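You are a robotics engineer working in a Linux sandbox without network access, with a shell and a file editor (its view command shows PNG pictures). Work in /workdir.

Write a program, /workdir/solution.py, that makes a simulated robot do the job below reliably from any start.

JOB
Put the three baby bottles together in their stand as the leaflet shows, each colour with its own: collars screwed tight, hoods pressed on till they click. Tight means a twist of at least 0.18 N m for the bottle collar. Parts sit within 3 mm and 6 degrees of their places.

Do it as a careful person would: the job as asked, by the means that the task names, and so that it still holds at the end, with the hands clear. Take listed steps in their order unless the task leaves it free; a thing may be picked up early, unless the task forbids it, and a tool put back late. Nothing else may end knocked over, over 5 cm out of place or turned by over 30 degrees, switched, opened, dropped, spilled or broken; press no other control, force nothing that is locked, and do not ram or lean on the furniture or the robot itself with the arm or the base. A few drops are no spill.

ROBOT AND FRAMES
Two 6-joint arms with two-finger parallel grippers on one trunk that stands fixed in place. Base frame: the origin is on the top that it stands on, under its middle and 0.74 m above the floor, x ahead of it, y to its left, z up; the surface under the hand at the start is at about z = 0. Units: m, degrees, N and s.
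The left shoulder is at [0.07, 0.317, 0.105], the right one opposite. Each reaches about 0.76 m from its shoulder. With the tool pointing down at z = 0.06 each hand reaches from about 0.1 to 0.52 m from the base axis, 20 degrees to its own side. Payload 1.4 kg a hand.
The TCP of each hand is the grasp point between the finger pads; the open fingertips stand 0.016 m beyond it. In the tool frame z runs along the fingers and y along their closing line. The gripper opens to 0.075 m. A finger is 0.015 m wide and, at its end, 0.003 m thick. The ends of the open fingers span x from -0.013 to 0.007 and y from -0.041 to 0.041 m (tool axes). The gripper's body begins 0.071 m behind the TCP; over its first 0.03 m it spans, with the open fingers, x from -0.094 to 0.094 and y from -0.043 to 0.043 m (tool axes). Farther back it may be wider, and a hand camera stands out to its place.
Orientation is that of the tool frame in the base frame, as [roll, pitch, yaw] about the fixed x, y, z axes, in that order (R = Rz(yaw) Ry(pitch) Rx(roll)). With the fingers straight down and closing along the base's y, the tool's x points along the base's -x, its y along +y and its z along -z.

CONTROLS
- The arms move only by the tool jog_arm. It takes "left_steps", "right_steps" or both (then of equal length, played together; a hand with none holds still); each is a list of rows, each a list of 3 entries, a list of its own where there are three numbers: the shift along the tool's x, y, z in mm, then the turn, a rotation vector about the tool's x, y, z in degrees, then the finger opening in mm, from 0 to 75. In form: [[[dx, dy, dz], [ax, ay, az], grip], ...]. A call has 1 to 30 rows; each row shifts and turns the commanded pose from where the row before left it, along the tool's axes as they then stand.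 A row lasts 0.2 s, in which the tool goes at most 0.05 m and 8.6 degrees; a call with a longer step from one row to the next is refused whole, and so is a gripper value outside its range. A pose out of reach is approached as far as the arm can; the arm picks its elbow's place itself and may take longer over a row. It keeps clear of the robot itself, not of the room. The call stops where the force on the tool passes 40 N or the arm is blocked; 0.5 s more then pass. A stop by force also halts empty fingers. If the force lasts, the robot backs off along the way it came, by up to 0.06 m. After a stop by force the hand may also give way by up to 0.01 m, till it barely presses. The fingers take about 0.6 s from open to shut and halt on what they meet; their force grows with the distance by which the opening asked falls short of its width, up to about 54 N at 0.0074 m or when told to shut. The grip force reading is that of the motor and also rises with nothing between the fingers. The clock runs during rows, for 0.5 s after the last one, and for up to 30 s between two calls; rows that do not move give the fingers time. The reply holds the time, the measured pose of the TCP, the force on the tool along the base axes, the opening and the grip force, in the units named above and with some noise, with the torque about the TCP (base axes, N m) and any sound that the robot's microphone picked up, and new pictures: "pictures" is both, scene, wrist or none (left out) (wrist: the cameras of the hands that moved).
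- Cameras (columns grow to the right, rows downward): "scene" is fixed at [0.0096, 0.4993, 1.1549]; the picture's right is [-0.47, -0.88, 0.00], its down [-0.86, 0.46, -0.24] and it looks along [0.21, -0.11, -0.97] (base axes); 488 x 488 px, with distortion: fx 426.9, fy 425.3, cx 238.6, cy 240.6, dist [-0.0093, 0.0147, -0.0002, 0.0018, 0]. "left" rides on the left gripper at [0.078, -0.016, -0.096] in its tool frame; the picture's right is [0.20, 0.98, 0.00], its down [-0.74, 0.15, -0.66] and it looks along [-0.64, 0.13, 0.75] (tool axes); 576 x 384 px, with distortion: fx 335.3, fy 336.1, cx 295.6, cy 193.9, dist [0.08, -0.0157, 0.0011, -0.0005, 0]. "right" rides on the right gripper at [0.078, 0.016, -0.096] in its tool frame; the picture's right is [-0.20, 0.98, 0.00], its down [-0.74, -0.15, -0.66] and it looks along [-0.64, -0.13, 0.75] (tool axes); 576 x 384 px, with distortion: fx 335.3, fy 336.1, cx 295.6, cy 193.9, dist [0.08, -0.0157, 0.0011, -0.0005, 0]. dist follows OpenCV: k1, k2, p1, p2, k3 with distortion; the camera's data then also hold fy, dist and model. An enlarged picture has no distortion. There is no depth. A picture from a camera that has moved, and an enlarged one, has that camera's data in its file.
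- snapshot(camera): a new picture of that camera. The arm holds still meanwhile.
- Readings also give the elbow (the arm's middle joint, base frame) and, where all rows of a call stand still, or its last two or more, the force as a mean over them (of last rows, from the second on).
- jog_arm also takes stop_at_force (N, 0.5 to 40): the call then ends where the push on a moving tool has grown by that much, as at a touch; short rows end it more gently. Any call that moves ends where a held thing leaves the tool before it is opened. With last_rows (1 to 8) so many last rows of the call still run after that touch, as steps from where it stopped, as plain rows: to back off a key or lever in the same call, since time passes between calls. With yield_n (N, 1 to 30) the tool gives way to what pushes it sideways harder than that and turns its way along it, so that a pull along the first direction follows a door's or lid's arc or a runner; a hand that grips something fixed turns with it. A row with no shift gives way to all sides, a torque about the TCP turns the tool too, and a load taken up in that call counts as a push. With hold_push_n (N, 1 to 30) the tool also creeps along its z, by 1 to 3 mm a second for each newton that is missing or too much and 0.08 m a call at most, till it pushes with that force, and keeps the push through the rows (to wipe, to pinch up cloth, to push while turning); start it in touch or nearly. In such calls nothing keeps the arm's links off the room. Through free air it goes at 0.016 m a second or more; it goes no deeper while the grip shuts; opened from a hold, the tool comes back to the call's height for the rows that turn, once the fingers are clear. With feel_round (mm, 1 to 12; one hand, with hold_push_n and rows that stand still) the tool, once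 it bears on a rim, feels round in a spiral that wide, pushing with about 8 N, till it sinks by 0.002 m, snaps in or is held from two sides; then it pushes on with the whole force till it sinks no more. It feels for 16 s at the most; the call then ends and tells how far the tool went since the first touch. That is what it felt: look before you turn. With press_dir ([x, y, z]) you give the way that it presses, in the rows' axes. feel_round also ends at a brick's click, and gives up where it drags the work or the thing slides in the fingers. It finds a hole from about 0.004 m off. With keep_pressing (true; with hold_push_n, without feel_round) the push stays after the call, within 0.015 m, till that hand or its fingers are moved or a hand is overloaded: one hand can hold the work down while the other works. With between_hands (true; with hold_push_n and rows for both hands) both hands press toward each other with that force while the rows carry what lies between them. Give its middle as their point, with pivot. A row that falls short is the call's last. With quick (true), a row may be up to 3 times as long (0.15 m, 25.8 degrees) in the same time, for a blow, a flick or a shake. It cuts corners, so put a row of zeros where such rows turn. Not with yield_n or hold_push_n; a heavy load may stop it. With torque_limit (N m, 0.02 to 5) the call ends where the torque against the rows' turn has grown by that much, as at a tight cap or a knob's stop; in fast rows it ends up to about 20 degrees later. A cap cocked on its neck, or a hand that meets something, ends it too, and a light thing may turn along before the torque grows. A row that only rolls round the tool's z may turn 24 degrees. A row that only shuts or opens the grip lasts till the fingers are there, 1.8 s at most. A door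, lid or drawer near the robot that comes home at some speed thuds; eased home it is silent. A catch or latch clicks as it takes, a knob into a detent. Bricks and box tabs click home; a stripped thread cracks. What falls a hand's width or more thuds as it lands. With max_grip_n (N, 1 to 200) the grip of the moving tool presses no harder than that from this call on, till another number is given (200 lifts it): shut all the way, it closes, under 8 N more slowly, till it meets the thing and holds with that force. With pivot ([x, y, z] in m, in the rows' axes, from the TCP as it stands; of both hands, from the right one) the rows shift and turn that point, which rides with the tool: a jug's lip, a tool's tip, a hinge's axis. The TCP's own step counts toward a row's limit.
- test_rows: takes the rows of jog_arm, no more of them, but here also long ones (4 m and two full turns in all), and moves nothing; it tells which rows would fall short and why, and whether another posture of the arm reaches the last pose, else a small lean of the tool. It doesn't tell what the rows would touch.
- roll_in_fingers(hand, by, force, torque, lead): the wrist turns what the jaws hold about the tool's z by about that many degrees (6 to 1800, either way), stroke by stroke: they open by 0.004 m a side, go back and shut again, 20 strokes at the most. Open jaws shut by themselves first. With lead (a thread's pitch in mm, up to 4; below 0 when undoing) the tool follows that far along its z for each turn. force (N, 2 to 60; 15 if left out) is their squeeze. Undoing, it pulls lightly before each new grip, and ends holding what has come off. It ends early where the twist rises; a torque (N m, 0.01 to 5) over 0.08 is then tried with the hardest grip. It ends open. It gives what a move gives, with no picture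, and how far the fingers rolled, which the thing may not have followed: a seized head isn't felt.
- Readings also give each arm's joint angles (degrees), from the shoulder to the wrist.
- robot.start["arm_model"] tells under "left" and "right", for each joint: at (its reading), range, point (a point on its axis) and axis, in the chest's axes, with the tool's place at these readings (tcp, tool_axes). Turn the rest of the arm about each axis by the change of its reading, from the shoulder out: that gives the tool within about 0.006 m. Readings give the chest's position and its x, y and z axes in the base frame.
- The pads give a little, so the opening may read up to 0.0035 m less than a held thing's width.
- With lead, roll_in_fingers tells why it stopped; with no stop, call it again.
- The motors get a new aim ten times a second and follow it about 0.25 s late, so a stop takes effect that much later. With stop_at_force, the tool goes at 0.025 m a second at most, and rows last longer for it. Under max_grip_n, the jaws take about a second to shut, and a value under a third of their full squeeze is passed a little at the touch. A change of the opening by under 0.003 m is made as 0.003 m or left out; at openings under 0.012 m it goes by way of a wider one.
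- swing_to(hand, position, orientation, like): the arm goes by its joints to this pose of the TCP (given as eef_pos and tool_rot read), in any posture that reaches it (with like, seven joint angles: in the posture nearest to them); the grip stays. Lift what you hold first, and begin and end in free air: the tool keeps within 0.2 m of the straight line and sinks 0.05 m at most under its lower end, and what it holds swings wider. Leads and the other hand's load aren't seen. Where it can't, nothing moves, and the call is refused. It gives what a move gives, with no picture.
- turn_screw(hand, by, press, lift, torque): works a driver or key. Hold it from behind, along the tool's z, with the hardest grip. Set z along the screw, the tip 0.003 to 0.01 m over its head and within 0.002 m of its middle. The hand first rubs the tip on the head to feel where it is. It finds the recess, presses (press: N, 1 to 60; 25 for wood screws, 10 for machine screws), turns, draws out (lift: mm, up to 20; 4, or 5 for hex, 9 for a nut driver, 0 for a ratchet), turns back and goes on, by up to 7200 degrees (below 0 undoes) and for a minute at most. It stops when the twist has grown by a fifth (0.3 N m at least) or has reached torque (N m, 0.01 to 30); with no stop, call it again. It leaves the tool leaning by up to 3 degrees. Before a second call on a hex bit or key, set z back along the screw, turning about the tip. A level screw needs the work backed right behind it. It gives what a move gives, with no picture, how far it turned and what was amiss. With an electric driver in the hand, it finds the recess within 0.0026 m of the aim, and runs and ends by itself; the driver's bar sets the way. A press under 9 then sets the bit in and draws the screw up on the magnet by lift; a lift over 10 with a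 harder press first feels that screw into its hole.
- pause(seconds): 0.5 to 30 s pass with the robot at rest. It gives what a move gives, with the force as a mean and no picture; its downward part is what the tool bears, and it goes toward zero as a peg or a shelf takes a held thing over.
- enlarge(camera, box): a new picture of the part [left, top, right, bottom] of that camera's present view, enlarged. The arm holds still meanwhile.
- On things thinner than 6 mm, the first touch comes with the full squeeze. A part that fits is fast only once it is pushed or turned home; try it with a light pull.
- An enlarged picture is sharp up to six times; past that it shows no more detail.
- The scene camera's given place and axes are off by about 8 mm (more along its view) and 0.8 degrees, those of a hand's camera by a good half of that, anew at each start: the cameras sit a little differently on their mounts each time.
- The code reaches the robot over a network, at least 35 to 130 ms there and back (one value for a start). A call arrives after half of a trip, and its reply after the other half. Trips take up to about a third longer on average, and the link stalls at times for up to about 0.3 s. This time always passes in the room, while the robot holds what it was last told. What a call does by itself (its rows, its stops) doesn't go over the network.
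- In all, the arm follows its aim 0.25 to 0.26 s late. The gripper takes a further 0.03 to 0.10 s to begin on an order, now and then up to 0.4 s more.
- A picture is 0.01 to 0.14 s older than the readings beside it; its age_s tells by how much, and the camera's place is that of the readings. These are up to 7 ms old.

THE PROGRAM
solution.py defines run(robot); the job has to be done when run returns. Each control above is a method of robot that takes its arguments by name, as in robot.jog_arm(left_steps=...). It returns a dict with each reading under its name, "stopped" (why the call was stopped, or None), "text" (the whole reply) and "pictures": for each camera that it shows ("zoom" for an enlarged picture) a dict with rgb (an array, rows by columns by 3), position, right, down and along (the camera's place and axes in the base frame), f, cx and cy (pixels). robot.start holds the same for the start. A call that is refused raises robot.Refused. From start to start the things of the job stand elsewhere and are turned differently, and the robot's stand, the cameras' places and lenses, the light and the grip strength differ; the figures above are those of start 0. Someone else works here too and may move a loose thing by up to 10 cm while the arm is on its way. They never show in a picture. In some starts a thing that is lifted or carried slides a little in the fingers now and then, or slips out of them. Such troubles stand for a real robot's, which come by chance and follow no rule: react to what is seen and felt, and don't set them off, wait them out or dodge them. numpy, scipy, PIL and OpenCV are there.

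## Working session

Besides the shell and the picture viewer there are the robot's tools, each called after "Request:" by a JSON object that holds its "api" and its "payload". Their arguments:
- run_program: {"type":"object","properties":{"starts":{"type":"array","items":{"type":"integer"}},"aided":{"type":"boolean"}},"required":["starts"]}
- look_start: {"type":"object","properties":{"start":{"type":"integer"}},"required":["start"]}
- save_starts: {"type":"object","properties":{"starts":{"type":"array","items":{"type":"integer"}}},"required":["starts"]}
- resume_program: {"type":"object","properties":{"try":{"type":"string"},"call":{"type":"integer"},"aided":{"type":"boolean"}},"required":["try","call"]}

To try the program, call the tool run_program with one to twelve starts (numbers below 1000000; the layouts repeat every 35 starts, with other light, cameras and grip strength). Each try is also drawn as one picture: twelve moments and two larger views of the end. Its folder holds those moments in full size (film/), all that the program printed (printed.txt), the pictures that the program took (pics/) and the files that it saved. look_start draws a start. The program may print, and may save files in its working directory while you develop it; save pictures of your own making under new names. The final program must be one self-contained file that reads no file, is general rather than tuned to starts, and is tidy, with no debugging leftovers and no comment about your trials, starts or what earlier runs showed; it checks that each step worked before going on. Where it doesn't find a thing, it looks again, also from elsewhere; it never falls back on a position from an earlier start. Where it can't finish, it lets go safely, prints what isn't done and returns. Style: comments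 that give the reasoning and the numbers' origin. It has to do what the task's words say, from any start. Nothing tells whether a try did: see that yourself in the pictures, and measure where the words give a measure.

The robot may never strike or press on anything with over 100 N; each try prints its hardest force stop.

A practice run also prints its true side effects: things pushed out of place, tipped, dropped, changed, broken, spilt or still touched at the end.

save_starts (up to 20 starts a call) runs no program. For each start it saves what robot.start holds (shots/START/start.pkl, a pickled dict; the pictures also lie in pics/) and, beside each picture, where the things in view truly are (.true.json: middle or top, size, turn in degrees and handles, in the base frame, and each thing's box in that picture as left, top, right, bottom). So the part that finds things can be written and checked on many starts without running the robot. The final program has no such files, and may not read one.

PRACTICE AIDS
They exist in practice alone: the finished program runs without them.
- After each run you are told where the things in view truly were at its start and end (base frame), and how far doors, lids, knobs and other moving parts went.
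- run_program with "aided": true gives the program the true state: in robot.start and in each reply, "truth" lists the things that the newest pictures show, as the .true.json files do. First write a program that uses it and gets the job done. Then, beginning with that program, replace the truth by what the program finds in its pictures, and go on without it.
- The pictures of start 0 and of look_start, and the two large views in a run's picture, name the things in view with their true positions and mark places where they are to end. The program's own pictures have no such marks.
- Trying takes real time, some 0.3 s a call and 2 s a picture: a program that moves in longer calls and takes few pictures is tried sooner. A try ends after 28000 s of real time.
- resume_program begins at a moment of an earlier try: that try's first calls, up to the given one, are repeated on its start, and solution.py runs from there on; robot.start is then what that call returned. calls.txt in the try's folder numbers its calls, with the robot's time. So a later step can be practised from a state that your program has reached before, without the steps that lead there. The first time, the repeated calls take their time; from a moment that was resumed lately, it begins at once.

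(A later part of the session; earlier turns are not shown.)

```bash
cd /workdir; cat src/47_hold.py src/50_job.py
```

```text
# ------------------------------------------------------------------------------ ways to hold a part
# A grip is the part's pose in tool axes. The jaws close across its axis, which passes between the
# pads at `height` and is leant against the tool by some angle: at 0 the tool comes straight from
# above, at positive leans its camera hangs low beside the part and sees it from the side.

Handling = namedtuple("Handling", "width height force leans best seat clear entry drop")
# width, height: of the gripped place (m). force: of the grip (N), gentle on rubber and thin plastic.
# leans, best: the leans (degrees) at which the part is put in its seat, and the one preferred.
# seat: its foot's height over the ring's or bottle's. Over that seat: the height at which it clears
# what stands there, at which it enters its close fit, and at which it is let go (below 0: pushed).
HANDLING = {"bottle": Handling(.052, .068, 20, (10, 60), 18, .001, .036, .022, -.002),
            "vent": Handling(.0368, .075, 15, (-70, 70), 35, .0405, .078, .014, .005),
            "teat": Handling(.0124, .031, 8, (10, 50), 25, .1195, .018, .004, 0),
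            "collar": Handling(.052, .0135, 30, (10, 45), 25, .1045, .059, .0175, -.002),
            "hood": Handling(.0516, .028, 20, (10, 50), 25, .118, .046, .007, -.003)}
PADS = np.array([-.002, 0, .007])                   # the middle of the fingers' flat ends
SPARE = .017                                        # the jaws open this much wider than the part
LIFT = .05                                          # parts are neared and lifted over this height
AZIMUTHS = rad(np.arange(0, 360, 10))
FEASIBLE = .15                                      # see `ease`: 1.5 degrees of joint, 2 mm of space


def grip_on(part, lean, height=None, pads=PADS):
    axis = about(1, rad(lean)) @ -UP
    return Thing(part.kind, part.colour, pads - (height or HANDLING[part.kind].height) * axis, axis)


def lean_of(grip):
    return deg(np.arctan2(-grip.axis[0], -grip.axis[2]))


def tool_for(grip, place, axis, R):
    """The tool's pose, turned as little from R as may be, that has the gripped part at this pose."""
    R = swing(R @ grip.axis, axis) @ R
    return place - R @ grip.place, R


def upward(R):
    """The nearest way to straight up that leaves a part midway between open jaws."""
    return unit(UP - R[..., 1] * R[..., 2:, 1])


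def ease(arm, room, grip, places, axes, rise, opening=None):
    """How easily the hand has this grip on a part at these poses, and `rise` above them, for each
    turn round the part's axis: 1 with 10 degrees of each joint and 15 mm of space to spare, 0 with
    none. Returns that and the tool's axes."""
    R = frame(axes)[:, None] @ about(2, AZIMUTHS) @ swing(grip.axis, UP)
    p = places[:, None] - R @ grip.place
    postures = [inverse(arm.foot(), p + lift * upward(R), R) for lift in (0, rise)]
    score = np.minimum(*map(arm.leeway, postures)) / rad(10)
    score = np.minimum(score, (.5 - abs(R[..., 2, 1])) / .1)        # jaws within 30 degrees of level
    opening = HANDLING[grip.kind].width + SPARE if opening is None else opening
    for q, load in zip(postures, (None, grip)):
        possible = score > FEASIBLE
        if possible.any():
            gaps = room.gap_at(arm.foot(), q[possible], hand_balls(arm.side, opening, load if rise > .02 else None))
            score[possible] = np.minimum(score[possible], gaps / .015)
    # Among easy ones, the roomier is taken, with level jaws and a straight wrist.
    liking = .05 * np.minimum(score, 2) - .3 * abs(R[..., 2, 1]) - .1 * abs(np.nan_to_num(postures[0][..., 4]))
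    return np.clip(score, 0, 1) * (1 + liking), R


def lookouts(arm):
    """Postures, drawn at random, in which the camera looks down past raised fingers."""
    q = CHANCE.uniform(rad([-110, -35, 50, 25, -55, -110]), rad([110, 55, 135, 82, 55, 110]), (60000, 6))
    p, R = forward(arm.foot(), q)
    eye, looking = p + R @ arm.mount[0], R @ arm.mount[1][:, 2]
    return q[(looking[:, 2] < -.45) & (p[:, 2] > .16) & (eye[:, 2] > .19) & (eye[:, 2] < .38)][:2500]


# ------------------------------------------------------------------------------ looking about

PARKED = {"left": rad([75, -25, 105, 80, 0, 0]), "right": rad([-75, -25, 105, 80, 0, 0])}     # folded, facing out


class Scout:
    """Moves the arms through the room and keeps the picture of it up to date."""

    def __init__(self, robot):
        self.arms = [Arm(robot, side) for side in SIDES]
        self.world, self.table = World(self.arms), Table()
        self.lookouts = {arm: lookouts(arm) for arm in self.arms}
        self.open_view = {arm: View(arm, robot.start["pictures"][arm.side]) for arm in self.arms}
        self.busy, self.eyes, self.stacks = None, [], {}
        # Till the survey knows better, a standing bottle may be anywhere and the walls are near.
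        self.pegs, self.leaflet, self.wall, self.floor = [], (.45, -1, 1), -.6, .125
        self.area = np.stack(np.meshgrid(np.arange(.02, .64, .04), np.arange(-.84, .9, .04), [.02]), -1).reshape(-1, 3)

    def room(self, arm, but=()):
        """The room as this arm finds it, with the other one parked."""
        other = self.arms[arm is self.arms[0]]
        joints, tip = chain(other.foot(), PARKED[other.side])[0], forward(other.foot(), PARKED[other.side])[0]
        rods = [(0 * UP, UP, .045), (joints[0], joints[1] + .03 * UP, .075), (joints[4], tip, .1)]
        rods += [(a, b, .055) for a, b in zip(joints[1:4], joints[2:5])]
        rods += [(np.r_[peg, 0], np.r_[peg, PEG_TOP], PEG_RADIUS + .002) for peg in self.pegs]
        things = [t for t in self.world.things if not t.holder and t not in but]
        return Room(things, rods, self.leaflet, self.wall, self.floor)

    def park(self):
        if self.busy:
            self.busy.follow(route(self.busy, PARKED[self.busy.side], self.room(self.busy)))
        self.busy = None

    def go(self, arm, q):
        if arm is not self.busy:
            self.park()
        self.busy = arm
        arm.follow(route(arm, q, self.room(arm)))

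    def look(self, arm):
        covered = [part for stack in self.stacks.values() for part in stack[2:-1]]
        return self.world.study(arm.snapshot().developed(), covered)

    def face(self, arms, points, need, thing=None):
        """Bring a camera to where it shows the most of the points, each counted by its need, and from
        another side than the last looks. Returns that arm; the need of what it shows is cut."""
        choices = []
        for arm in arms:
            q, view, room = self.lookouts[arm], self.open_view[arm], self.room(arm, [thing])
            (p, R), (place, axes) = forward(arm.foot(), q), arm.camera()
            eyes = p + R @ place
            rays = np.float32(points[need > .01]) - np.float32(eyes[:, None])
            local = rays @ np.float32(R @ axes)
            clearing = cv2.distanceTransform(np.uint8(~view.finger_mask()), cv2.DIST_L2, 0)
            shows = ramp(sample(clearing, view.pixel(local)) * local[..., 2] / view.f, .012, .05 if thing else .035)
            shows *= ramp(-norm(rays, axis=-1), -.55, -.15 if thing else -.3)
            gain = shows @ need[need > .01] / (1 + .08 * norm(q - arm.posture(), axis=1)) * (1 if arm is self.busy else .6)
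            for eye in self.eyes[-8:]:
                gain *= .3 + .7 * ramp(norm(eyes - eye, axis=1), .03, .14)
            if thing:                               # neither end on nor grazing
                slant = deg(np.arccos(abs(unit(rays[:, 0]) @ thing.axis)))
                gain *= ramp(slant, 5, 35) * ramp(-unit(rays[:, 0])[:, 2], .2, .6)
            best = np.argsort(-gain * (arm.leeway(q) > .03))[:400]
            best = best[room.gap_at(arm.foot(), q[best], hand_balls(arm.side, .075)) > .03]
            if thing and len(best):
                sight = eyes[best, None] + rays[best] * np.linspace(.3, .92, 12)[:, None]
                gain[best] *= .3 + .7 * ramp(room.gap(sight, 0), .005, .025)
            choices += [(gain[i], arm, q[i], eyes[i], shows[i]) for i in best]
        for _, arm, q, eye, shows in sorted(choices, key=lambda choice: -choice[0])[:1]:
            self.eyes.append(eye)
            arm.grip = .075
            self.go(arm, q)
            need[need > .01] *= 1 - .6 * shows
            return arm
        raise Trouble("no place to look from")

    def inspect(self, thing, arm=None):
        arm = arm or min(self.arms, key=lambda a: norm(thing.place - a.foot()) - .08 * (a is self.busy))
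        return self.look(self.face([arm], thing.middle()[None], np.ones(1), thing))

    def best(self, colour, kind):
        """The loose things of a sort, the surest first."""
        things = [t for t in self.world.things if (t.colour, t.kind) == (colour, kind) and not t.seated]
        return sorted(things, key=lambda t: -min(t.credit, 1.3 * SURE) - t.best)

    def survey(self):
        """Calibrate both arms, and find the stand, the parts and what else is in the way."""
        for arm in self.arms:
            # The wrist is near the end of its range, so the hand leans outward as it rises.
            (p, R), pitch_axis = arm.pose(), chain(0, arm.posture())[1][1]
            arm.slide(p + (.2 - p[2]) * UP, turn(rad(-22) * pitch_axis) @ R, .03)
            arm.follow([PARKED[arm.side]])
        views, (x, y, _) = [], self.area.T
        for arm in self.arms:
            need, own = 1. * (x > .15) * (x < .52) * (abs(y - arm.foot()[1] / 3) < .33), []
            while len(own) < 6:
                own.append(self.face([arm], self.area, need).snapshot())
            arm.wood = wood_tint(own)
            self.world.learn_mount(own)
            for view in own:
                self.world.study(view.developed())
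            views += own

        def sweep(need, enough, most):
            for _ in range(most):
                if enough():
                    break
                doubtful = [t.middle() for t in self.world.things if t.credit < SURE]
                points, needs = np.array([*self.area, *doubtful]), np.r_[need, [6] * len(doubtful)]
                arm = self.face(self.arms, points, needs)
                views.append(arm.snapshot())
                self.world.study(views[-1].developed())
                need[:] = np.maximum(needs[:len(need)], .02 * (need > 0))

        rings = {(colour, "ring") for colour in COLOURS}
        sweep(1. * (x > .15) * (abs(y) < .45), lambda: not rings & self.world.missing(), 20)
        if rings & self.world.missing():
            raise Trouble("the stand was not found")
        self.stacks = {colour: self.best(colour, "ring")[:1] for colour in COLOURS}
        for ring, in self.stacks.values():
            ring.seated = True
        # The boards lie on either side of the stand, the leaflet behind it, a wall beyond the right board.
        middle = np.mean([ring.place[1] for ring, in self.stacks.values()])
        self.wall, self.leaflet = min(middle - .75, -.6), (.45, middle - .225, middle + .225)
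        self.area = self.area[abs(y - middle - .02) < .58]
        need = 1. * (norm(self.area[:, None] - list(BASE.values()), axis=-1).min(1) > .09)
        sweep(need, lambda: (need > .45).mean() < .04 and not self.world.missing(), 45)
        for view in views:
            self.table.add(view.developed())
        self.leaflet = (self.table.leaflet_foot(middle) - .004, *self.leaflet[1:])
        self.pegs, self.floor = self.table.pegs(self.world.things, self.leaflet), BOARD
        for thing in [t for t in self.world.things if t.credit < SURE and (t.colour, t.kind) not in self.world.missing()]:
            if not thing.seated:
                self.world.remove(thing)

    def find(self, colour, kind, skip=0):
        """A loose part of this sort, just seen from near by. One that is gone is sought where it
        was first, and then all over the table."""
        need = np.full(len(self.area), .05)
        for _ in range(30):
            parts = self.best(colour, kind)
            if not parts:
                for place in self.world.last_seen.pop((colour, kind), []):
                    need += np.exp(-norm(self.area[:, :2] - place[:2], axis=1) ** 2 / .12 ** 2)
                need /= need.max()
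                self.look(self.face(self.arms, self.area, need))
                continue
            part = parts[skip % len(parts)]
            score = self.inspect(part).get(part)
            if score is None:
                part.credit -= .15
            unsure = kind == "bottle" and part.axis[2] < .5 and part.sense < .15
            if score and part in self.world.things and part.credit > SURE and not unsure:
                return part
        raise Trouble(f"no {colour} {kind} found")
```

```bash
cd /workdir; cat src/60_job.py
```

```text
# ------------------------------------------------------------------------------ the job

# The leaflet's order. A stack is a ring and what stands in it.
PARTS = ("bottle", "vent", "teat", "collar", "hood")
PITCH, TIGHT = .003, .0975                          # the thread's pitch, and the tight collar's foot over the bottle's


def seat_of(stack, kind):
    """Where the foot of a part belongs. The parts of a stack are tied in the filter, so the top
    one, which was seen last, tells as well as any."""
    base = stack[kind != "bottle"]
    return np.r_[stack[-1].place[:2], base.place[2] + HANDLING[kind].seat]


class Job(Scout):
    def __init__(self, robot):
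        super().__init__(robot)
        self.fast = set()                           # collars that are tight and hoods that have clicked

    # -------------------------------------------------------------------------- choosing grips

    def seating(self, arm, grip, stack):
        """The ease of putting a part in its seat with this grip, and the tool's axes for it."""
        how, lean = HANDLING[grip.kind], lean_of(grip)
        if not how.leans[0] - 8 < lean < how.leans[1] + 8:
            return 0, None
        score, R = ease(arm, self.room(arm, stack), grip, (seat_of(stack, grip.kind) + how.drop * UP)[None],
                        UP[None], how.clear - how.drop)
        return score.max() * (1 - abs(abs(lean) - how.best) / 200 - .2 * (lean < 0)), R[0, score.argmax()]

    def relays(self, part, stack):
        """Poses on bare wood in which the part could be put down to be gripped anew, and how
        easily it would get to its seat from each."""
        spots = np.array([np.r_[spot, 0] for spot in self.table.spots(.06 if part.kind in ("bottle", "vent") else .04)])
        others = np.array([t.middle() for t in self.world.things if t is not part and not t.holder])
        reach = norm(spots[:, None] - list(BASE.values()), axis=-1).min(1)
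        spots = spots[(reach > .17) & (reach < .5) & (spots[:, 0] > .14) & (spots[:, 0] < self.leaflet[0] - .08)
                      & (spots[:, 1] > self.wall + .2) & (norm(spots[:, None, :2] - others[:, :2], axis=-1).min(1) > .1)]
        if not len(spots):
            raise Trouble("no free place on the table")
        chosen = [spots[norm(spots - stack[0].place, axis=1).argmin()]]
        while len(chosen) < min(len(spots), 12):    # spread out, but near the stand for choice
            apart = norm(spots[:, None] - chosen, axis=-1).min(1)
            chosen.append(spots[np.argmax(apart / (.15 + norm(spots - stack[0].place, axis=1)) ** 2)])
        poses = [Thing(part.kind, part.colour, 0 * UP, axis) for axis in resting_axes(part.kind, part.axis[2] < -.5)
                 if axis[2] > .99 and part.kind != "vent" or abs(axis[2]) < .5]
        places = np.array([spot - pose.middle() * [1, 1, 0] - pose.lowest()[2] * UP for spot in chosen for pose in poses])
        axes = np.array([pose.axis for pose in poses] * len(chosen))
        # From a pose that leads nowhere it is at least within easy reach for another change of grip.
        onward = .14 - .1 * norm(places - [.3, stack[0].place[1], 0], axis=1) + .02 * axes[:, 2]
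        for arm in self.arms:
            for grip in (grip_on(part, lean) for lean in range(-65, 66, 10)):
                final = self.seating(arm, grip, stack)[0]
                if final > FEASIBLE:
                    score = ease(arm, self.room(arm, [part]), grip, places, axes, LIFT)[0].max(1)
                    onward = np.maximum(onward, np.minimum(score, final))
        return places, axes, onward

    def relay(self, arm, grip, part, relays):
        """The best of these poses for a grip: its worth, place, axis and the tool's axes."""
        places, axes, onward = relays
        score, R = ease(arm, self.room(arm, [part]), grip, places, axes, LIFT)
        worth = np.minimum(score, onward[:, None] + .1 * score * onward[:, None]) * (score > FEASIBLE)
        i, j = np.unravel_index(worth.argmax(), worth.shape)
        return worth[i, j], places[i], axes[i], R[i, j]

    def choose_grip(self, part, stack):
        """The arm, grip and tool's axes that take the part to its seat, or else to a relay."""
        picks = []
        for arm in self.arms:
            room = self.room(arm, [part])
            for lean in range(-135, 140, 5):
                grip = grip_on(part, lean, .045 if part.kind == "bottle" and abs(lean) > 95 else None)
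                score, R = ease(arm, room, grip, part.place[None], part.axis[None], LIFT)
                if score.max() > FEASIBLE:
                    picks.append((score.max(), arm, grip, R[0, score.argmax()]))
        if not picks:
            raise Trouble(f"no grip on the {part}")

        def both(first, second):
            return min(first, second) + .1 * (first + second) * (second > 0)

        worths = [both(score, self.seating(arm, grip, stack)[0]) for score, arm, grip, _ in picks]
        if max(worths) < .5:
            relays = self.relays(part, stack)
            for i in np.argsort([-pick[0] for pick in picks])[:14]:
                score, arm, grip, _ = picks[i]
                worths[i] = max(worths[i] * (worths[i] > FEASIBLE + .05), .6 * both(score, self.relay(arm, grip, part, relays)[0]))
        if max(worths) <= 0:
            raise Trouble(f"no way to bring the {part}")
        return picks[np.argmax(worths)][1:]

    # -------------------------------------------------------------------------- picking and placing

    def hover(self, arm, p, R, rise, extra=.02):
        """Go to `rise` above a pose, or somewhat higher if the arm reaches."""
        q = inverse(arm.foot(), p + np.linspace(rise, rise + extra, 5)[:, None] * upward(R), R)
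        good = (arm.leeway(q) > .05) & (self.room(arm).gap_at(arm.foot(), np.nan_to_num(q), arm.balls()) > .005)
        if arm.leeway(q[:1]) < 0:
            raise Trouble(f"the {arm.side} arm does not reach")
        self.go(arm, q[np.nonzero(good)[0].max(initial=0)])

    def lift(self, arm, rise):
        """Rise by as much of this as the arm can."""
        p, R = arm.pose()
        lifts = np.arange(.005, rise + .001, .005)
        reached = np.cumprod(arm.leeway(inverse(arm.foot(), p + lifts[:, None] * upward(R), R)) > 0).sum()
        if reached and not arm.slide(p + lifts[reached - 1] * upward(R), R):
            raise Trouble(f"the {arm.side} arm was {arm.reply['stopped']}")

    def holds(self, arm, kind):
        # The pads give by up to 3.5 mm, and the rubber of a teat by as much again.
        return -.0075 < arm.opening - HANDLING[kind].width < .004

    def pick(self, arm, part, grip, R):
        how = HANDLING[part.kind]
        arm.grip = how.width + SPARE
        self.hover(arm, *tool_for(grip, part.place, part.axis, R), LIFT)
        for _ in range(3):
            before = part.middle()
            if self.look(arm).get(part) == 0 or part not in self.world.things:
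                raise Trouble(f"the {part} is no longer where it was")
            if norm(part.middle() - before) < .005:
                break
        p, R = tool_for(grip, part.place, part.axis, R)
        arm.slide(p + (LIFT - .01) * upward(R), R, rest=0)
        if not arm.slide(p, R, .012, stop_at_force=14) and norm(arm.pose()[0] - p) > .004:
            raise Trouble(f"the hand met something on its way to the {part}")
        arm.trim(p, R, .001, 2)
        arm.set_grip(0, how.force)
        if not self.holds(arm, part.kind):
            raise Trouble(f"the grip on the {part} failed at {1000 * arm.opening:.0f} mm")
        # The jaws have centred it and turned it square to themselves. A teat's bulb gives, and all of it with it.
        held = part.within(*arm.pose())
        axis = unit(held.axis * [1, 0, 1])
        dent = np.sqrt(np.clip(1 - (arm.opening + .0006) / how.width, 0, .35)) * (part.kind == "teat")
        arm.gripped = Thing(part.kind, part.colour, held.at(how.height) * [1, 0, 1] - how.height * axis, axis, np.array([0, dent, 0]))
        arm.load = part
        self.world.renew(part, arm.gripped, .002, rad(4), arm)
        self.lift(arm, LIFT + .02)
        self.watch(arm)

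    def watch(self, arm, stack=()):
        """Look at the held part, which may have slid in the fingers, and at the stack below it. All
        pictures show the part alike and share their errors, so each starts from the grip as taken."""
        part = arm.load
        for shift, tilt in ((.002, 4), (.006, 12)):
            if not self.holds(arm, part.kind):
                raise Trouble(f"the {part} has slipped")
            self.world.renew(part, arm.gripped, np.array([shift, .0007, shift]), rad(tilt), arm)
            shown = self.look(arm)
            if shown.get(part) != 0:
                break
        if tilt > 4 and (shown.get(part) or 0) > .7:
            arm.gripped = copy(part)
        scores = [shown.get(thing) for thing in stack]
        if 0 in scores and not any(scores):
            raise Trouble(f"the {stack[-1]} is no longer where it was")

    def let_go(self, arm, pose, rise):
        part, arm.load = arm.load, None
        self.world.renew(part, Thing(part.kind, part.colour, *pose), .003, rad(6))
        part.credit, part.best, part.sense = 1.9 * SURE, 0, .15
        arm.set_grip(HANDLING[part.kind].width + SPARE)
        self.lift(arm, rise)

    def set_down(self, arm, stack):
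        part = arm.load
        worth, place, axis, R = self.relay(arm, part, part, self.relays(part, stack))
        if worth <= 0:
            raise Trouble(f"no place to put the {part} down")
        self.hover(arm, *tool_for(part, place, axis, R), LIFT)
        self.watch(arm)
        p, R = tool_for(part, place, axis, R)
        arm.slide(p + .012 * UP, R, rest=1)
        arm.trim(p + .012 * UP, R, .0015, 2)
        arm.slide(p - .002 * UP, R, .004, stop_at_force=8)
        p, R = arm.pose()
        self.let_go(arm, (p + R @ part.place, R @ part.axis), LIFT + .02)
        self.look(arm)

    def put(self, arm, stack, R):
        """Lower the held part into its seat, steering by pictures that show both."""
        part, how = arm.load, HANDLING[arm.load.kind]

        def pose(rise):
            return tool_for(part, seat_of(stack, part.kind) + rise * UP, UP, R)

        def line_up(rise, within):
            for _ in range(4):
                self.watch(arm, stack)
                p, R_now = arm.pose()
                off = p + R_now @ part.place - seat_of(stack, part.kind) - rise * UP
                if norm(off[:2]) < within and abs(off[2]) < .003 and angle_between(R_now @ part.axis, UP) < rad(2):
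                    break
                if norm(off) > .004:
                    arm.slide(*pose(rise), rest=1)
                arm.trim(*pose(rise), .7 * within)

        self.hover(arm, *pose(0), how.clear)
        line_up(how.clear, .002)
        for _ in range(3):
            arm.slide(*pose(how.entry + .004), .01, rest=1)
            arm.trim(*pose(how.entry + .004))
            line_up(how.entry + .004, .0009)
            arm.slide(*pose(how.drop), .004, stop_at_force=9)
            p, R_now = arm.pose()
            short = (p + R_now @ part.place - seat_of(stack, part.kind))[2] - max(how.drop, 0)
            if short < .004:
                break
            print(f"the {part} caught {1000 * short:.0f} mm above its seat")
            self.world.shake(stack[1:] or stack, np.array([.001, .001, 0]) * (len(stack) > 1))
            self.lift(arm, how.entry + .006 - short)
        else:
            raise Trouble(f"the {part} does not go in")
        self.let_go(arm, (seat_of(stack, part.kind), UP), max(how.clear, LIFT) + .015)

    def sits(self, arm, part, stack, height, sunk=.003):
        """Whether the part is upright on the stack's axis, with its foot this high over the base's."""
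        base = stack[part.kind != "bottle"]
        if len(stack) > 1:
            self.world.shake([t for t in stack[1:] if t is not part], np.array([.0008, .0008, 0]))
        for attempt in range(4):
            shown = self.inspect(part, arm) if attempt else self.look(arm)
            if part not in self.world.things:
                return False
            if shown.get(part) == 0:
                self.world.shake([part], .004, rad(8))
            elif shown.get(part):
                off = part.middle() - base.at(height + MIDDLE[part.kind])
                # The task allows 3 mm and 6 degrees; a single look has to show it well within that.
                misfit = max(norm(off[:2]) / .003, abs(off[2]) / sunk, angle_between(part.axis, UP) / rad(6))
                if misfit < (.65 if attempt == 0 else 1):
                    return True
                if attempt > 1:
                    break
        return False

    def add_part(self, stack):
        """Fetch the stack's next part. If it has to be gripped anew, this only takes it one stage on."""
        kind = PARTS[len(stack) - 1]
        colour = {"vent": "blue", "teat": "beige"}.get(kind, stack[0].colour)
        if not (self.busy and self.busy.load):
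            part = self.find(colour, kind, self.failures[stack[0].colour, len(stack)])
            arm, grip, R = self.choose_grip(part, stack)
            self.pick(arm, part, grip, R)
        arm, part = self.busy, self.busy.load
        score, R = self.seating(arm, part, stack)
        if score < FEASIBLE or self.regrip:
            self.regrip = False
            return self.set_down(arm, stack)
        arm.heard = ""
        self.put(arm, stack, R)
        height = HANDLING[kind].seat
        # A hood rests a little high till it is pressed.
        if not self.sits(arm, part, stack, height + .002 * (kind == "hood"), .004 if kind == "hood" else .003):
            raise Trouble(f"the {part} does not sit in its place")
        self.world.tie(part, stack[kind != "bottle"], height, [.001, .001, .003 if kind in ("collar", "hood") else .0004], rad(.7))
        part.seated = True
        stack.append(part)
        if kind == "hood" and "snap" in arm.heard:
            self.fast.add(part)
        print(f"{part} placed")

    # -------------------------------------------------------------------------- screwing and pressing

    def choose_stroke(self, stack):
        """The arm and grip with the widest free swing round the collar: also the azimuths of its
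        start and end, and one between them at which the hand can come down."""
        collar, choices = stack[-1], []
        places = stack[1].place + np.outer([HANDLING["collar"].seat, TIGHT], UP)
        for arm in self.arms:
            room = self.room(arm, stack)
            for lean in range(10, 45, 5):
                grip = grip_on(collar, lean)
                free = ease(arm, room, grip, places, np.array([UP, UP]), 0, .075)[0].min(0) > .35
                way_in = ease(arm, room, grip, places[:1], UP[None], LIFT, .075)[0][0]
                for i in np.nonzero(free & (way_in > FEASIBLE))[0]:
                    ahead, back = (np.cumprod(np.roll(free, -i)[::way][way > 0:]).sum() for way in (1, -1))
                    ahead, back = min(ahead, 8), min(back, 8)
                    choices.append((ahead + back + 4 * way_in[i] - lean / 10 + 2 * (arm is self.busy),
                                    arm, grip, AZIMUTHS[i] + rad(10) * np.array([ahead, 0, -back])))
        if not choices:
            raise Trouble(f"no room to turn the {collar}")
        return max(choices, key=lambda choice: choice[0])[1:]

    def screw(self, stack):
        """Turn the collar on in strokes. The bottle spins freely in its ring and is held only by the
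        friction under its foot, about 0.02 N m for each newton of push: so the push is the clutch."""
        bottle, collar = stack[1], stack[-1]
        arm, grip, (start, way_in, end) = self.choose_stroke(stack)

        def poses(a, b):
            R = about(2, np.linspace(a, b, int(abs(b - a) / rad(7)) + 2)[1:]) @ swing(grip.axis, UP)
            return collar.place - R @ grip.place, R

        def pose(a):
            return [x[-1] for x in poses(a, a)]

        def swing_round(a, b):
            if not arm.play(arm.motors_for(inverse(arm.foot(), *poses(a, b))), rest=1):
                raise Trouble(f"the hand met something beside the {collar}")

        arm.grip = .075
        self.hover(arm, *pose(way_in), LIFT, .01)
        self.look(arm)
        arm.slide(*pose(way_in), .012)
        azimuth, turned, since_down, stops = way_in, 0, 0, 0
        while True:
            swing_round(azimuth, start)
            azimuth = start
            arm.trim(*pose(start), .001, 2)
            self.world.shake([collar], np.array([0, 0, .001]))
            self.world.shake(stack[1:], np.array([.0005, .0005, 0]))
            self.look(arm)
            high = collar.place[2] - bottle.place[2] - TIGHT
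            since_down *= high < .0015
            print(f"  turned {deg(turned):.0f} high {1000 * high:.1f} stops {stops}")
            if high < .0015 and (stops >= 2 or since_down > rad(400)) or turned > rad(1800) or stops >= 5:
                break
            arm.trim(*pose(start), .001, 2)
            arm.set_grip(0, 32)
            if not self.holds(arm, "collar"):
                raise Trouble(f"the grip on the {collar} failed")
            p, R = poses(start, end)
            p[:, 2] = arm.pose()[0][2] - np.linspace(0, PITCH * (start - end) / (2 * np.pi), len(p))
            q = np.array([arm.posture(), *inverse(arm.foot(), p, R)])
            pushing = arm.motors_for(q) + arm.yielding(q, PADS, 18)
            arm.play([(arm.aim + pushing[0]) / 2, pushing[0]], rest=1)
            print("  push", arm.reading("ft_force"), arm.reading("ft_torque"))
            through = arm.play(pushing[1:], rest=1, torque_limit=.25)
            print("  end ", arm.reading("ft_force"), arm.reading("ft_torque"), arm.reply["stopped"], arm.heard)
            R_now = arm.pose()[1]
            stroke = max(-turn_of(R_now @ pose(start)[1].T)[2], 0)
            azimuth, turned, since_down, stops = start - stroke, turned + stroke, since_down + stroke, 0 if through else stops + 1
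            if through:
                arm.play([arm.motors_for(q[-1])], rest=0)
            arm.set_grip(.075)
        swing_round(azimuth, way_in)
        self.lift(arm, LIFT + .015)
        if high >= .0015:
            raise Trouble(f"the {collar} does not screw down")
        self.fast.add(collar)
        print(f"{collar} tight")

    def press(self, stack):
        """Press the hood on with shut fingertips, so that no hard grip has to carry the push."""
        hood, tip, choices = stack[-1], np.array([.005, 0, .016]), []
        for arm in self.arms:
            for lean in range(15, 50, 5):
                grip = grip_on(hood, lean, .0466, tip)
                score, R = ease(arm, self.room(arm, stack), grip, hood.place[None], UP[None], .015, 0)
                choices.append((score.max() - lean / 200 + .2 * (arm is self.busy), arm, grip, R[0, score.argmax()]))
        _, arm, grip, R = max(choices, key=lambda choice: choice[0])
        self.hover(arm, *tool_for(grip, hood.place, UP, R), .015, .01)
        self.look(arm)
        arm.set_grip(0, 10)
        p, R = tool_for(grip, hood.place, UP, R)
        arm.slide(p + .004 * UP, R, .008, rest=1)
        arm.trim(p + .004 * UP, R, .001, 2)
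        arm.slide(p - .001 * UP, R, .004)
        arm.heard, lag = "", arm.aim - arm.motors
        for force in (7, 13, 19, 25, 30, 34):       # push fits take 5 to about 25 N
            q = inverse(arm.foot(), np.r_[p[:2], arm.pose()[0][2]], R)
            through = arm.play([arm.motors_for(q) + arm.yielding(q, tip, force)], rest=3)
            print("  press", force, arm.reading("ft_force"), (1000 * (arm.pose()[0] - p)).round(1), arm.heard)
            if "snap" in arm.heard or not through:
                break
        arm.play([arm.motors_for(q)], rest=0)
        self.lift(arm, .025)
        arm.set_grip(.075)
        self.world.shake([hood], np.array([.0005, .0005, .002]))
        if "snap" not in arm.heard:
            raise Trouble(f"the {hood} did not click")
        self.fast.add(hood)
        print(f"{hood} clicked")

    # -------------------------------------------------------------------------- the whole

    def recover(self):
        """After any trouble: note a lost part, open an empty hand and get it out of the thick."""
        arm = self.busy
        if not arm:
            return
        arm.play([arm.motors])
        if arm.load and not self.holds(arm, arm.load.kind):
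            self.world.dropped.add((arm.load.colour, arm.load.kind))
            self.world.lose(arm.load)
            arm.load = None
        if not arm.load and arm.grip == 0:
            arm.set_grip(min(arm.opening + SPARE, .075))
        if self.room(arm).gap_at(arm.foot(), arm.posture()[None], arm.balls()) < .02:
            self.lift(arm, LIFT)

    def assemble(self):
        self.failures, self.regrip = Counter(), False
        while True:
            jobs = []
            for colour, stack in self.stacks.items():
                loose = stack[-1].kind in ("collar", "hood") and stack[-1] not in self.fast
                stage = len(stack) - .5 * loose
                if stage < 6 and self.failures[colour, stage] < 8:
                    held = self.busy and self.busy.load and self.serving == colour
                    jobs.append((not held, stage, self.failures[colour, stage], colour))
            if not jobs:
                return
            _, stage, _, self.serving = min(jobs)
            stack = self.stacks[self.serving]
            try:
                {4.5: self.screw, 5.5: self.press}.get(stage, self.add_part)(stack)
                self.failures[self.serving, stage] += stack[-1] not in self.fast and len(stack) == stage
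            except Trouble as trouble:
                print(f"trouble: {trouble}")
                self.failures[self.serving, stage] += 1
                self.regrip = bool(self.busy and self.busy.load) and self.failures[self.serving, stage] % 2 == 0
                try:
                    self.recover()
                except Trouble as trouble:
                    print(f"trouble: {trouble}")


def run(robot):
    job = Job(robot)
    try:
        job.survey()
        job.assemble()
        job.park()
    except Trouble as trouble:
        print(f"given up: {trouble}")
```

```bash
cd /workdir; cat dev/wrap.py dev/mk.py dev/ed.py dev/exp/squash.py; cat dev/lk.py | head -80; cat runs/021_start5/trace.txt | tail -40; ls dev dev/exp
```

```text
"dev wrapper: logs calls, sightings and truth comparisons"
import os,sys,time,traceback,pickle,builtins
import numpy as np
from base import Log
HALF=dict(bottle=.055,vent=.0415,teat=.0185,collar=.0135,hood=.0235,ring=.0115)
def plain(t): return (t.kind,t.colour,t.place.copy(),t.axis.copy(),t.dent.copy())
def instrument(S,r,out,looks):
    np.set_printoptions(precision=2,suppress=True,linewidth=220)
    import cv2; cv2.setNumThreads(1)
    G={}
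    def w(*a): out.write(f'[{r.n} {r.last["time_s"]:.0f}s] '+' '.join(map(str,a))+'\n'); out.flush()
    def pr(*a):
        w(*a)
        if str(a[0]).startswith(('trouble','given','not done')):
            G['troubles']=G.get('troubles',0)+1
            if G['troubles']<4 or not str(a[0]).startswith('trouble'): builtins.print(r.n,*a)
    S.print=pr
    def truth(t):
        p=t.carried(*t.holder.pose()) if t.holder else t; c=p.at(HALF[t.kind])
        o=[x for x in r.last.get('truth',[]) if x['name'].split()[-1]==t.kind]
        if not o: return ''
        x=min(o,key=lambda x:S.norm(x['centre']-c)); e=(c-x['centre'])*1000
        return f' e({e[0]:.1f},{e[1]:.1f},{e[2]:.1f}) t{S.deg(np.arccos(p.axis[2])):.0f}/{x.get("tilt",0)}' if S.norm(e)<60 else ''
    fit=S.fit; track=S.World.track; study=S.World.study
    def fit_(view,guess,cov,others=(),*a):
        s=fit(view,guess,cov,others,*a); G.setdefault('fits',[]).append((guess,s,others)); G.setdefault('covs',[]).append(cov); return s
    def track_(self,view,thing):
        G['fits']=[]; G['covs']=[]; s=track(self,view,thing); G['seen'].append((thing,s,*G['fits'][0])); g,f,o=G['fits'][0]
        G['rec'].append(dict(guess=plain(g),cov=G['covs'][0],fit=f and plain(f.thing),score=f and f.score,share=f and f.share,others=[plain(x) for x in o],res=s,held=bool(thing.holder),seated=thing.seated)); return s
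    def study_(self,view,*a):
        G['seen']=[]; G['rec']=[]; before=list(self.things); shown=study(self,view,*a); f=sys._getframe(1); names=[]
        while f and len(names)<4 and f.f_code.co_name not in('assemble','run'): names.append(f.f_code.co_name); f=f.f_back
        w('  look',view.arm.side[0],view.n if view.n!=r.n else '','<'.join([x for x in names[1:] if x not in('g','add_part')][:2]),' '.join(f'{t.colour[0]}{t.kind[0]}{"*"*bool(t.holder)}{s.score*100:.0f}/{s.share*10:.0f}{"" if sc else "!" if sc==0 else "?"}'+(truth(t) if (t.holder or t is G.get("part") or t is G.get("top")) and t in self.things else '') for t,sc,g,s,o in G['seen'] if s and s.share>.25),
          *[f'+{t}{t.middle()}' for t in self.things if t not in before],*[f'-{t}' for t in before if t not in self.things])
        a=view.arm; pickle.dump(dict(n=view.n,side=a.side,faults=a.faults,mount=a.mount,wood=a.wood,motors=view.motors,slack=view.slack,opening=view.opening,rec=G['rec'],where=names[1:],things=[(plain(t),t.holder and t.holder.side,t.seated,t.credit) for t in self.things]),looks); looks.flush()
        return shown
    vi=S.View.__init__
    def vi_(self,*a): vi(self,*a); self.n=r.n
    S.View.__init__=vi_
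    play=S.Arm.play
    def play_(self,aims,*a,**k):
        aims=list(aims); rec=dict(side=self.side,n=r.n+1,aim0=self.aim.copy(),m0=self.motors.copy(),aims=np.array(aims),k=k,by=sys._getframe(1).f_code.co_name,rest=k.get('rest',2))
        x=play(self,aims,*a,**k); rec.update(aim1=self.aim.copy(),m1=self.motors.copy(),ok=x,F=self.reading('ft_force')); pickle.dump(rec,plays); plays.flush(); return x
    S.Arm.play=play_; plays=open(os.path.dirname(os.path.abspath(looks.name))+'/plays.pkl','wb')
    S.fit=fit_; S.World.track=track_; S.World.study=study_
    def trace(name,fn):
        f=getattr(S.Job,name)
        def g(self,*a,**k):
            t=time.process_time(); G['job']=self; fn(self,a,None); x=f(self,*a,**k); fn(self,a,(x,time.process_time()-t)); return x
        setattr(S.Job,name,g)
    def cg(s,a,x):
        G['part']=a[0]; G['top']=a[1][-1]
        if x: (arm,grip,R),t=x; w('grip',a[0],a[0].middle(),'axis',a[0].axis,arm.side,'lean',round(S.lean_of(grip)),'q',S.deg(S.inverse(arm.foot(),*S.tool_for(grip,a[0].place,a[0].axis,R))).round(),f'{t:.1f}s')
    trace('choose_grip',cg)
    trace('put',lambda s,a,x: x or w('put',a[0].load,'lean',round(S.lean_of(a[0].load)),'open',a[0].opening,'q',S.deg(S.inverse(a[0].foot(),*S.tool_for(a[0].load,S.seat_of(a[1],a[0].load.kind),S.UP,a[2]))).round()))
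    trace('set_down',lambda s,a,x: x or w('set_down',a[0].load))
    def lg(s,a,x):
        if not x: p,R=a[0].pose(); l=a[0].load; w('let_go off',(p+R@l.place-a[1][0])*1000,'F',a[0].reading('ft_force'),(a[0].reply['stopped'] or '')[:50])
    trace('let_go',lg)
    def st(s,a,x):
        if x: base=a[2][a[1].kind!='bottle']; w('sits',x[0],(a[1].middle()-base.at(a[3]+S.MIDDLE[a[1].kind]))*1000,'tilt',round(S.deg(np.arccos(a[1].axis[2])),1))
    trace('sits',st)
    def cs(s,a,x):
        G['part']=a[0][-1]
        if x: w('stroke',x[0][0].side,round(S.lean_of(x[0][1])),S.deg(x[0][2]))
    trace('choose_stroke',cs)
    trace('survey',lambda s,a,x: x and w('survey',f'{x[1]:.0f}s cpu','leaflet',np.array(s.leaflet),'pegs',np.array(s.pegs).ravel(),'missing',s.world.missing(),len(s.world.things)))
    return G
def run(S,robot):
    r=Log(robot); t0=time.time(); out=open('trace.txt','w'); G=instrument(S,r,out,open('looks.pkl','wb'))
    try: S.run(r)
    except Exception: traceback.print_exc(file=out); traceback.print_exc(limit=-3,file=sys.stdout)
    j=G.get('job'); print('END',{c:len(s)-1 for c,s in j.stacks.items()},len(j.fast),'troubles',G.get('troubles',0),'calls',r.n,'robot',round(r.last['time_s']),'wall',round(time.time()-t0),'cpu',round(time.process_time()))
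import glob,sys,re
s=''.join(open(f).read() for f in sorted(glob.glob('/workdir/src/*.py')))
open('/workdir/dev/S.py','w').write(s)
if sys.argv[1:2]==['dev']:
    for x in sys.argv[2:]: s+='\n'+open(f'/workdir/dev/exp/{x}.py').read()
    open('/workdir/solution.py','w').write("import os\nos.environ['OMP_NUM_THREADS']=os.environ['OPENBLAS_NUM_THREADS']='1'\nSOURCE=r'''"+s+"'''\n"+'''import sys,types; sys.path.insert(0,'/workdir/dev')
import wrap
def run(robot):
    open('S.py','w').write(SOURCE); S=types.ModuleType('S'); exec(compile(SOURCE,'S.py','exec'),S.__dict__); wrap.run(S,robot)
''')
if sys.argv[1:]==['final']: open('/workdir/solution.py','w').write(s)
def sub(f,a,b,n=1):
    f='/workdir/src/'+[x for x in __import__('os').listdir('/workdir/src') if x.startswith(str(f))][0]
    s=open(f).read(); assert a in s,(f,a); assert n==0 or s.count(a)==1,(f,a,s.count(a)); open(f,'w').write(s.replace(a,b))
def between(f,a,b,new):
    f='/workdir/src/'+[x for x in __import__('os').listdir('/workdir/src') if x.startswith(str(f))][0]
    s=open(f).read(); i=s.index(a); j=s.index(b,i) if b else len(s); open(f,'w').write(s[:i]+new+s[j:])
def run(robot):
    job = Job(robot); job.survey()
    for skip,lean in ((0,25),(1,45)):
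        part = [t for t in job.best("beige","teat") if t.axis[2]>.99][skip]
        job.inspect(part); grip=grip_on(part,lean)
        score,arm,R=max(((s.max(),a,R[0,s.argmax()]) for a in job.arms for s,R in [ease(a,job.room(a,[part]),grip,part.place[None],part.axis[None],LIFT)]),key=lambda x:x[0])
        arm.grip=.03; job.hover(arm,*tool_for(grip,part.place,part.axis,R),LIFT); job.look(arm)
        p,R=tool_for(grip,part.place,part.axis,R); arm.slide(p,R,.012); arm.trim(p,R); job.look(arm)
        for f in (1.5,3,5,8,15):
            arm.set_grip(0,f); o=arm.opening; arm.play([],rest=5); print('force',f,o,arm.opening,arm.reading('gripper_force')); robot.snapshot(camera=arm.side)
        arm.set_grip(.03); job.look(arm)
        arm.set_grip(0,3); arm.play([],rest=5); job.lift(arm,.05); print('lifted',arm.opening); robot.snapshot(camera=arm.side); arm.slide(p,R,.012); arm.set_grip(.03); job.lift(arm,.06)
"show looks of a run: lk.py RUN n1 n2 ... [-r refit] [-z zoom] [-c x0,y0,x1,y1]"
import sys,glob; sys.path.insert(0,'/workdir/dev')
from sv import *
def looks(run):
    out={}; f=open(run+'/looks.pkl','rb')
    while True:
        try: d=pickle.load(f); out[d['n']]=d
        except EOFError: return out
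def find(run): return run if '/' in run else sorted(glob.glob(f'/workdir/runs/*{run}'))[-1]
class FA:
    foot=Arm.foot; camera=Arm.camera
def view_of(L,d):
    a=FA(); a.__dict__.update({k:d[k] for k in 'side faults mount wood motors slack opening'.split()})
    return View(a,getpic(L[d['n']][3],d['side'])).developed()
def items(v,d,refit):
    out=[]
    for r in d['rec']:
        o=[Thing(*x) for x in r['others']]
        s=fit(v,Thing(*r['guess']),r['cov'],o,r['guess'][0]=='teat') if refit else r['fit'] and Sighting(Thing(*r['fit']),None,r['score'],r['share'])
        if s and s.share>.2: out.append((s,(0,0,255) if s.score<.5 else (255,0,0),o))
    return out
if __name__=='__main__':
    a=sys.argv[1:]; opt=lambda k,d: (a.pop(a.index(k)+1),a.remove(k))[0] if k in a else d
    z=int(opt('-z',1)); c=opt('-c',None); cols=int(opt('-n',2)); refit='-r' in a and not a.remove('-r'); raw='-p' in a and not a.remove('-p')
    run=find(a[0]); L=load(run); K=looks(run); ims=[]
    for n in map(int,a[1:]):
        n=max(k for k in K if k<=n); d=K[n]; v=view_of(L,d)
        for it in [items(v,d,refit)]+[[]]*raw:
            im=draw(v,it,z)
            if c: x0,y0,x1,y1=[z*int(x) for x in c.split(',')]; im=im[y0:y1,x0:x1].copy()
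            else: im=im[:345*z]
            cv2.putText(im,str(n),(4,16),0,.6,(255,255,255),2); ims.append(im)
    cols=min(cols,len(ims)); ims+=[0*ims[0]]*(-len(ims)%cols)
    cv2.imwrite('/workdir/v/a.png',np.vstack([np.hstack(ims[i:i+cols]) for i in range(0,len(ims),cols)]))
[81 176s]   look r  survey bv81/10 bv90/5 pb87/3 bt91/10 bt91/8
[83 182s]   look r  survey gh93/5 yc90/10 ph96/3
[85 185s]   look r  survey gr97/5 pr88/3 pc92/6 yr62/6 gh88/10 ph88/10 yc89/10 yh91/4
[87 189s]   look r  survey pr88/7 bt95/4 gb74/8
[89 192s]   look r  survey bv91/3 bv85/3 pb85/9 bt94/6 bt93/10 gb89/9
[91 196s]   look r  survey pc86/10 gh92/3 ph93/10 yc88/6 yh91/3 gc77/10
[93 200s]   look r  survey ph98/4 yc96/6 gc88/10
[95 203s]   look r  survey yc95/10
[97 208s]   look r  survey bv87/7 yb88/6 pb81/10 bt86/10 bt93/10 bt94/10
[99 212s]   look r  survey gr87/3 pr94/3 bv91/3 yr94/3 pb94/9 bt78/10 gb82/10
[101 218s]   look r  survey pc89/7 gh91/10 ph90/3
[103 221s]   look r  survey gr81/5 pc85/10 yr71/10 gh83/4
[105 225s]   look r  survey bv97/7 bv71/10 yb80/4 pb66/6 bt88/6
[107 228s]   look r  survey bv89/10 yb55/5 bt90/3
[109 234s]   look r  survey yh89/8 gc83/9
[111 237s]   look r  survey gh90/4 ph88/10 yc83/10
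[113 241s]   look r  survey gr83/10 pr82/10 pc87/8 yr91/10
[115 244s]   look r  survey bv73/4 yb86/10 pb87/10 bt88/10 bt95/4 bt95/3
[117 249s]   look r  survey bv86/3 bv78/7 yb92/10 pb90/10 bt91/8 gb95/10
[117 249s] survey 31s cpu leaflet [ 0.56 -0.51 -0.06] pegs [0.27 0.07 0.37 0.07 0.48 0.07] missing set() 18
[119 256s]   look r  inspect bv83/10 yb89/5 pb90/4 bt94/10 bt85/4 bt88/10
[121 259s]   look r   bv62/4 yb96/10 pb87/6 bt78/10 bt94/6 gb88/10
[126 264s]   look r   yb96/5 pb87/3 bt83/4 bt75/10 gb100/4
[128 268s] force 1.5 0.0116 0.0116 2.9
[131 271s] force 3 0.0116 0.0116 2.8
[134 274s] force 5 0.0078 0.0078 32.9
[137 277s] force 8 0.0078 0.0077 32.8
[140 279s] force 15 0.0077 0.0077 33.4
[143 281s]   look r   yb95/5 pb85/3 bt85/4 bt74/10 gb99/4
[146 286s] lifted 0.0112
[152 294s]   look r  inspect bv74/8 yb89/10 pb77/10 bt82/10 bt96/6
[155 305s]   look l   gr91/6 pr92/8 yr88/7 yh89/10
[157 307s]   look l   yr92/3 yh87/9 bt88/10
[159 311s] force 1.5 0.0121 0.0121 0.9
[162 314s] force 3 0.008 0.008 26.8
[165 317s] force 5 0.008 0.008 26.4
[168 320s] force 8 0.008 0.008 25.9
[171 322s] force 15 0.008 0.008 26.1
[174 324s]   look l   yh90/9 bt89/10
[177 330s] lifted 0.0078
dev:
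S.py
__pycache__
aims.py
base.py
cache.py
cl.py
ed.py
err.py
exp
fing.py
hello.py
kin0.py
lk.py
mk.py
mont.py
msgs.py
pp.sh
prof.py
replay.py
stiff.py
sv.py
t.py
t2.py
tr.sh
truths.py
tx.py
vis0.py
wrap.py
xp.py

dev/exp:
squash.py
```

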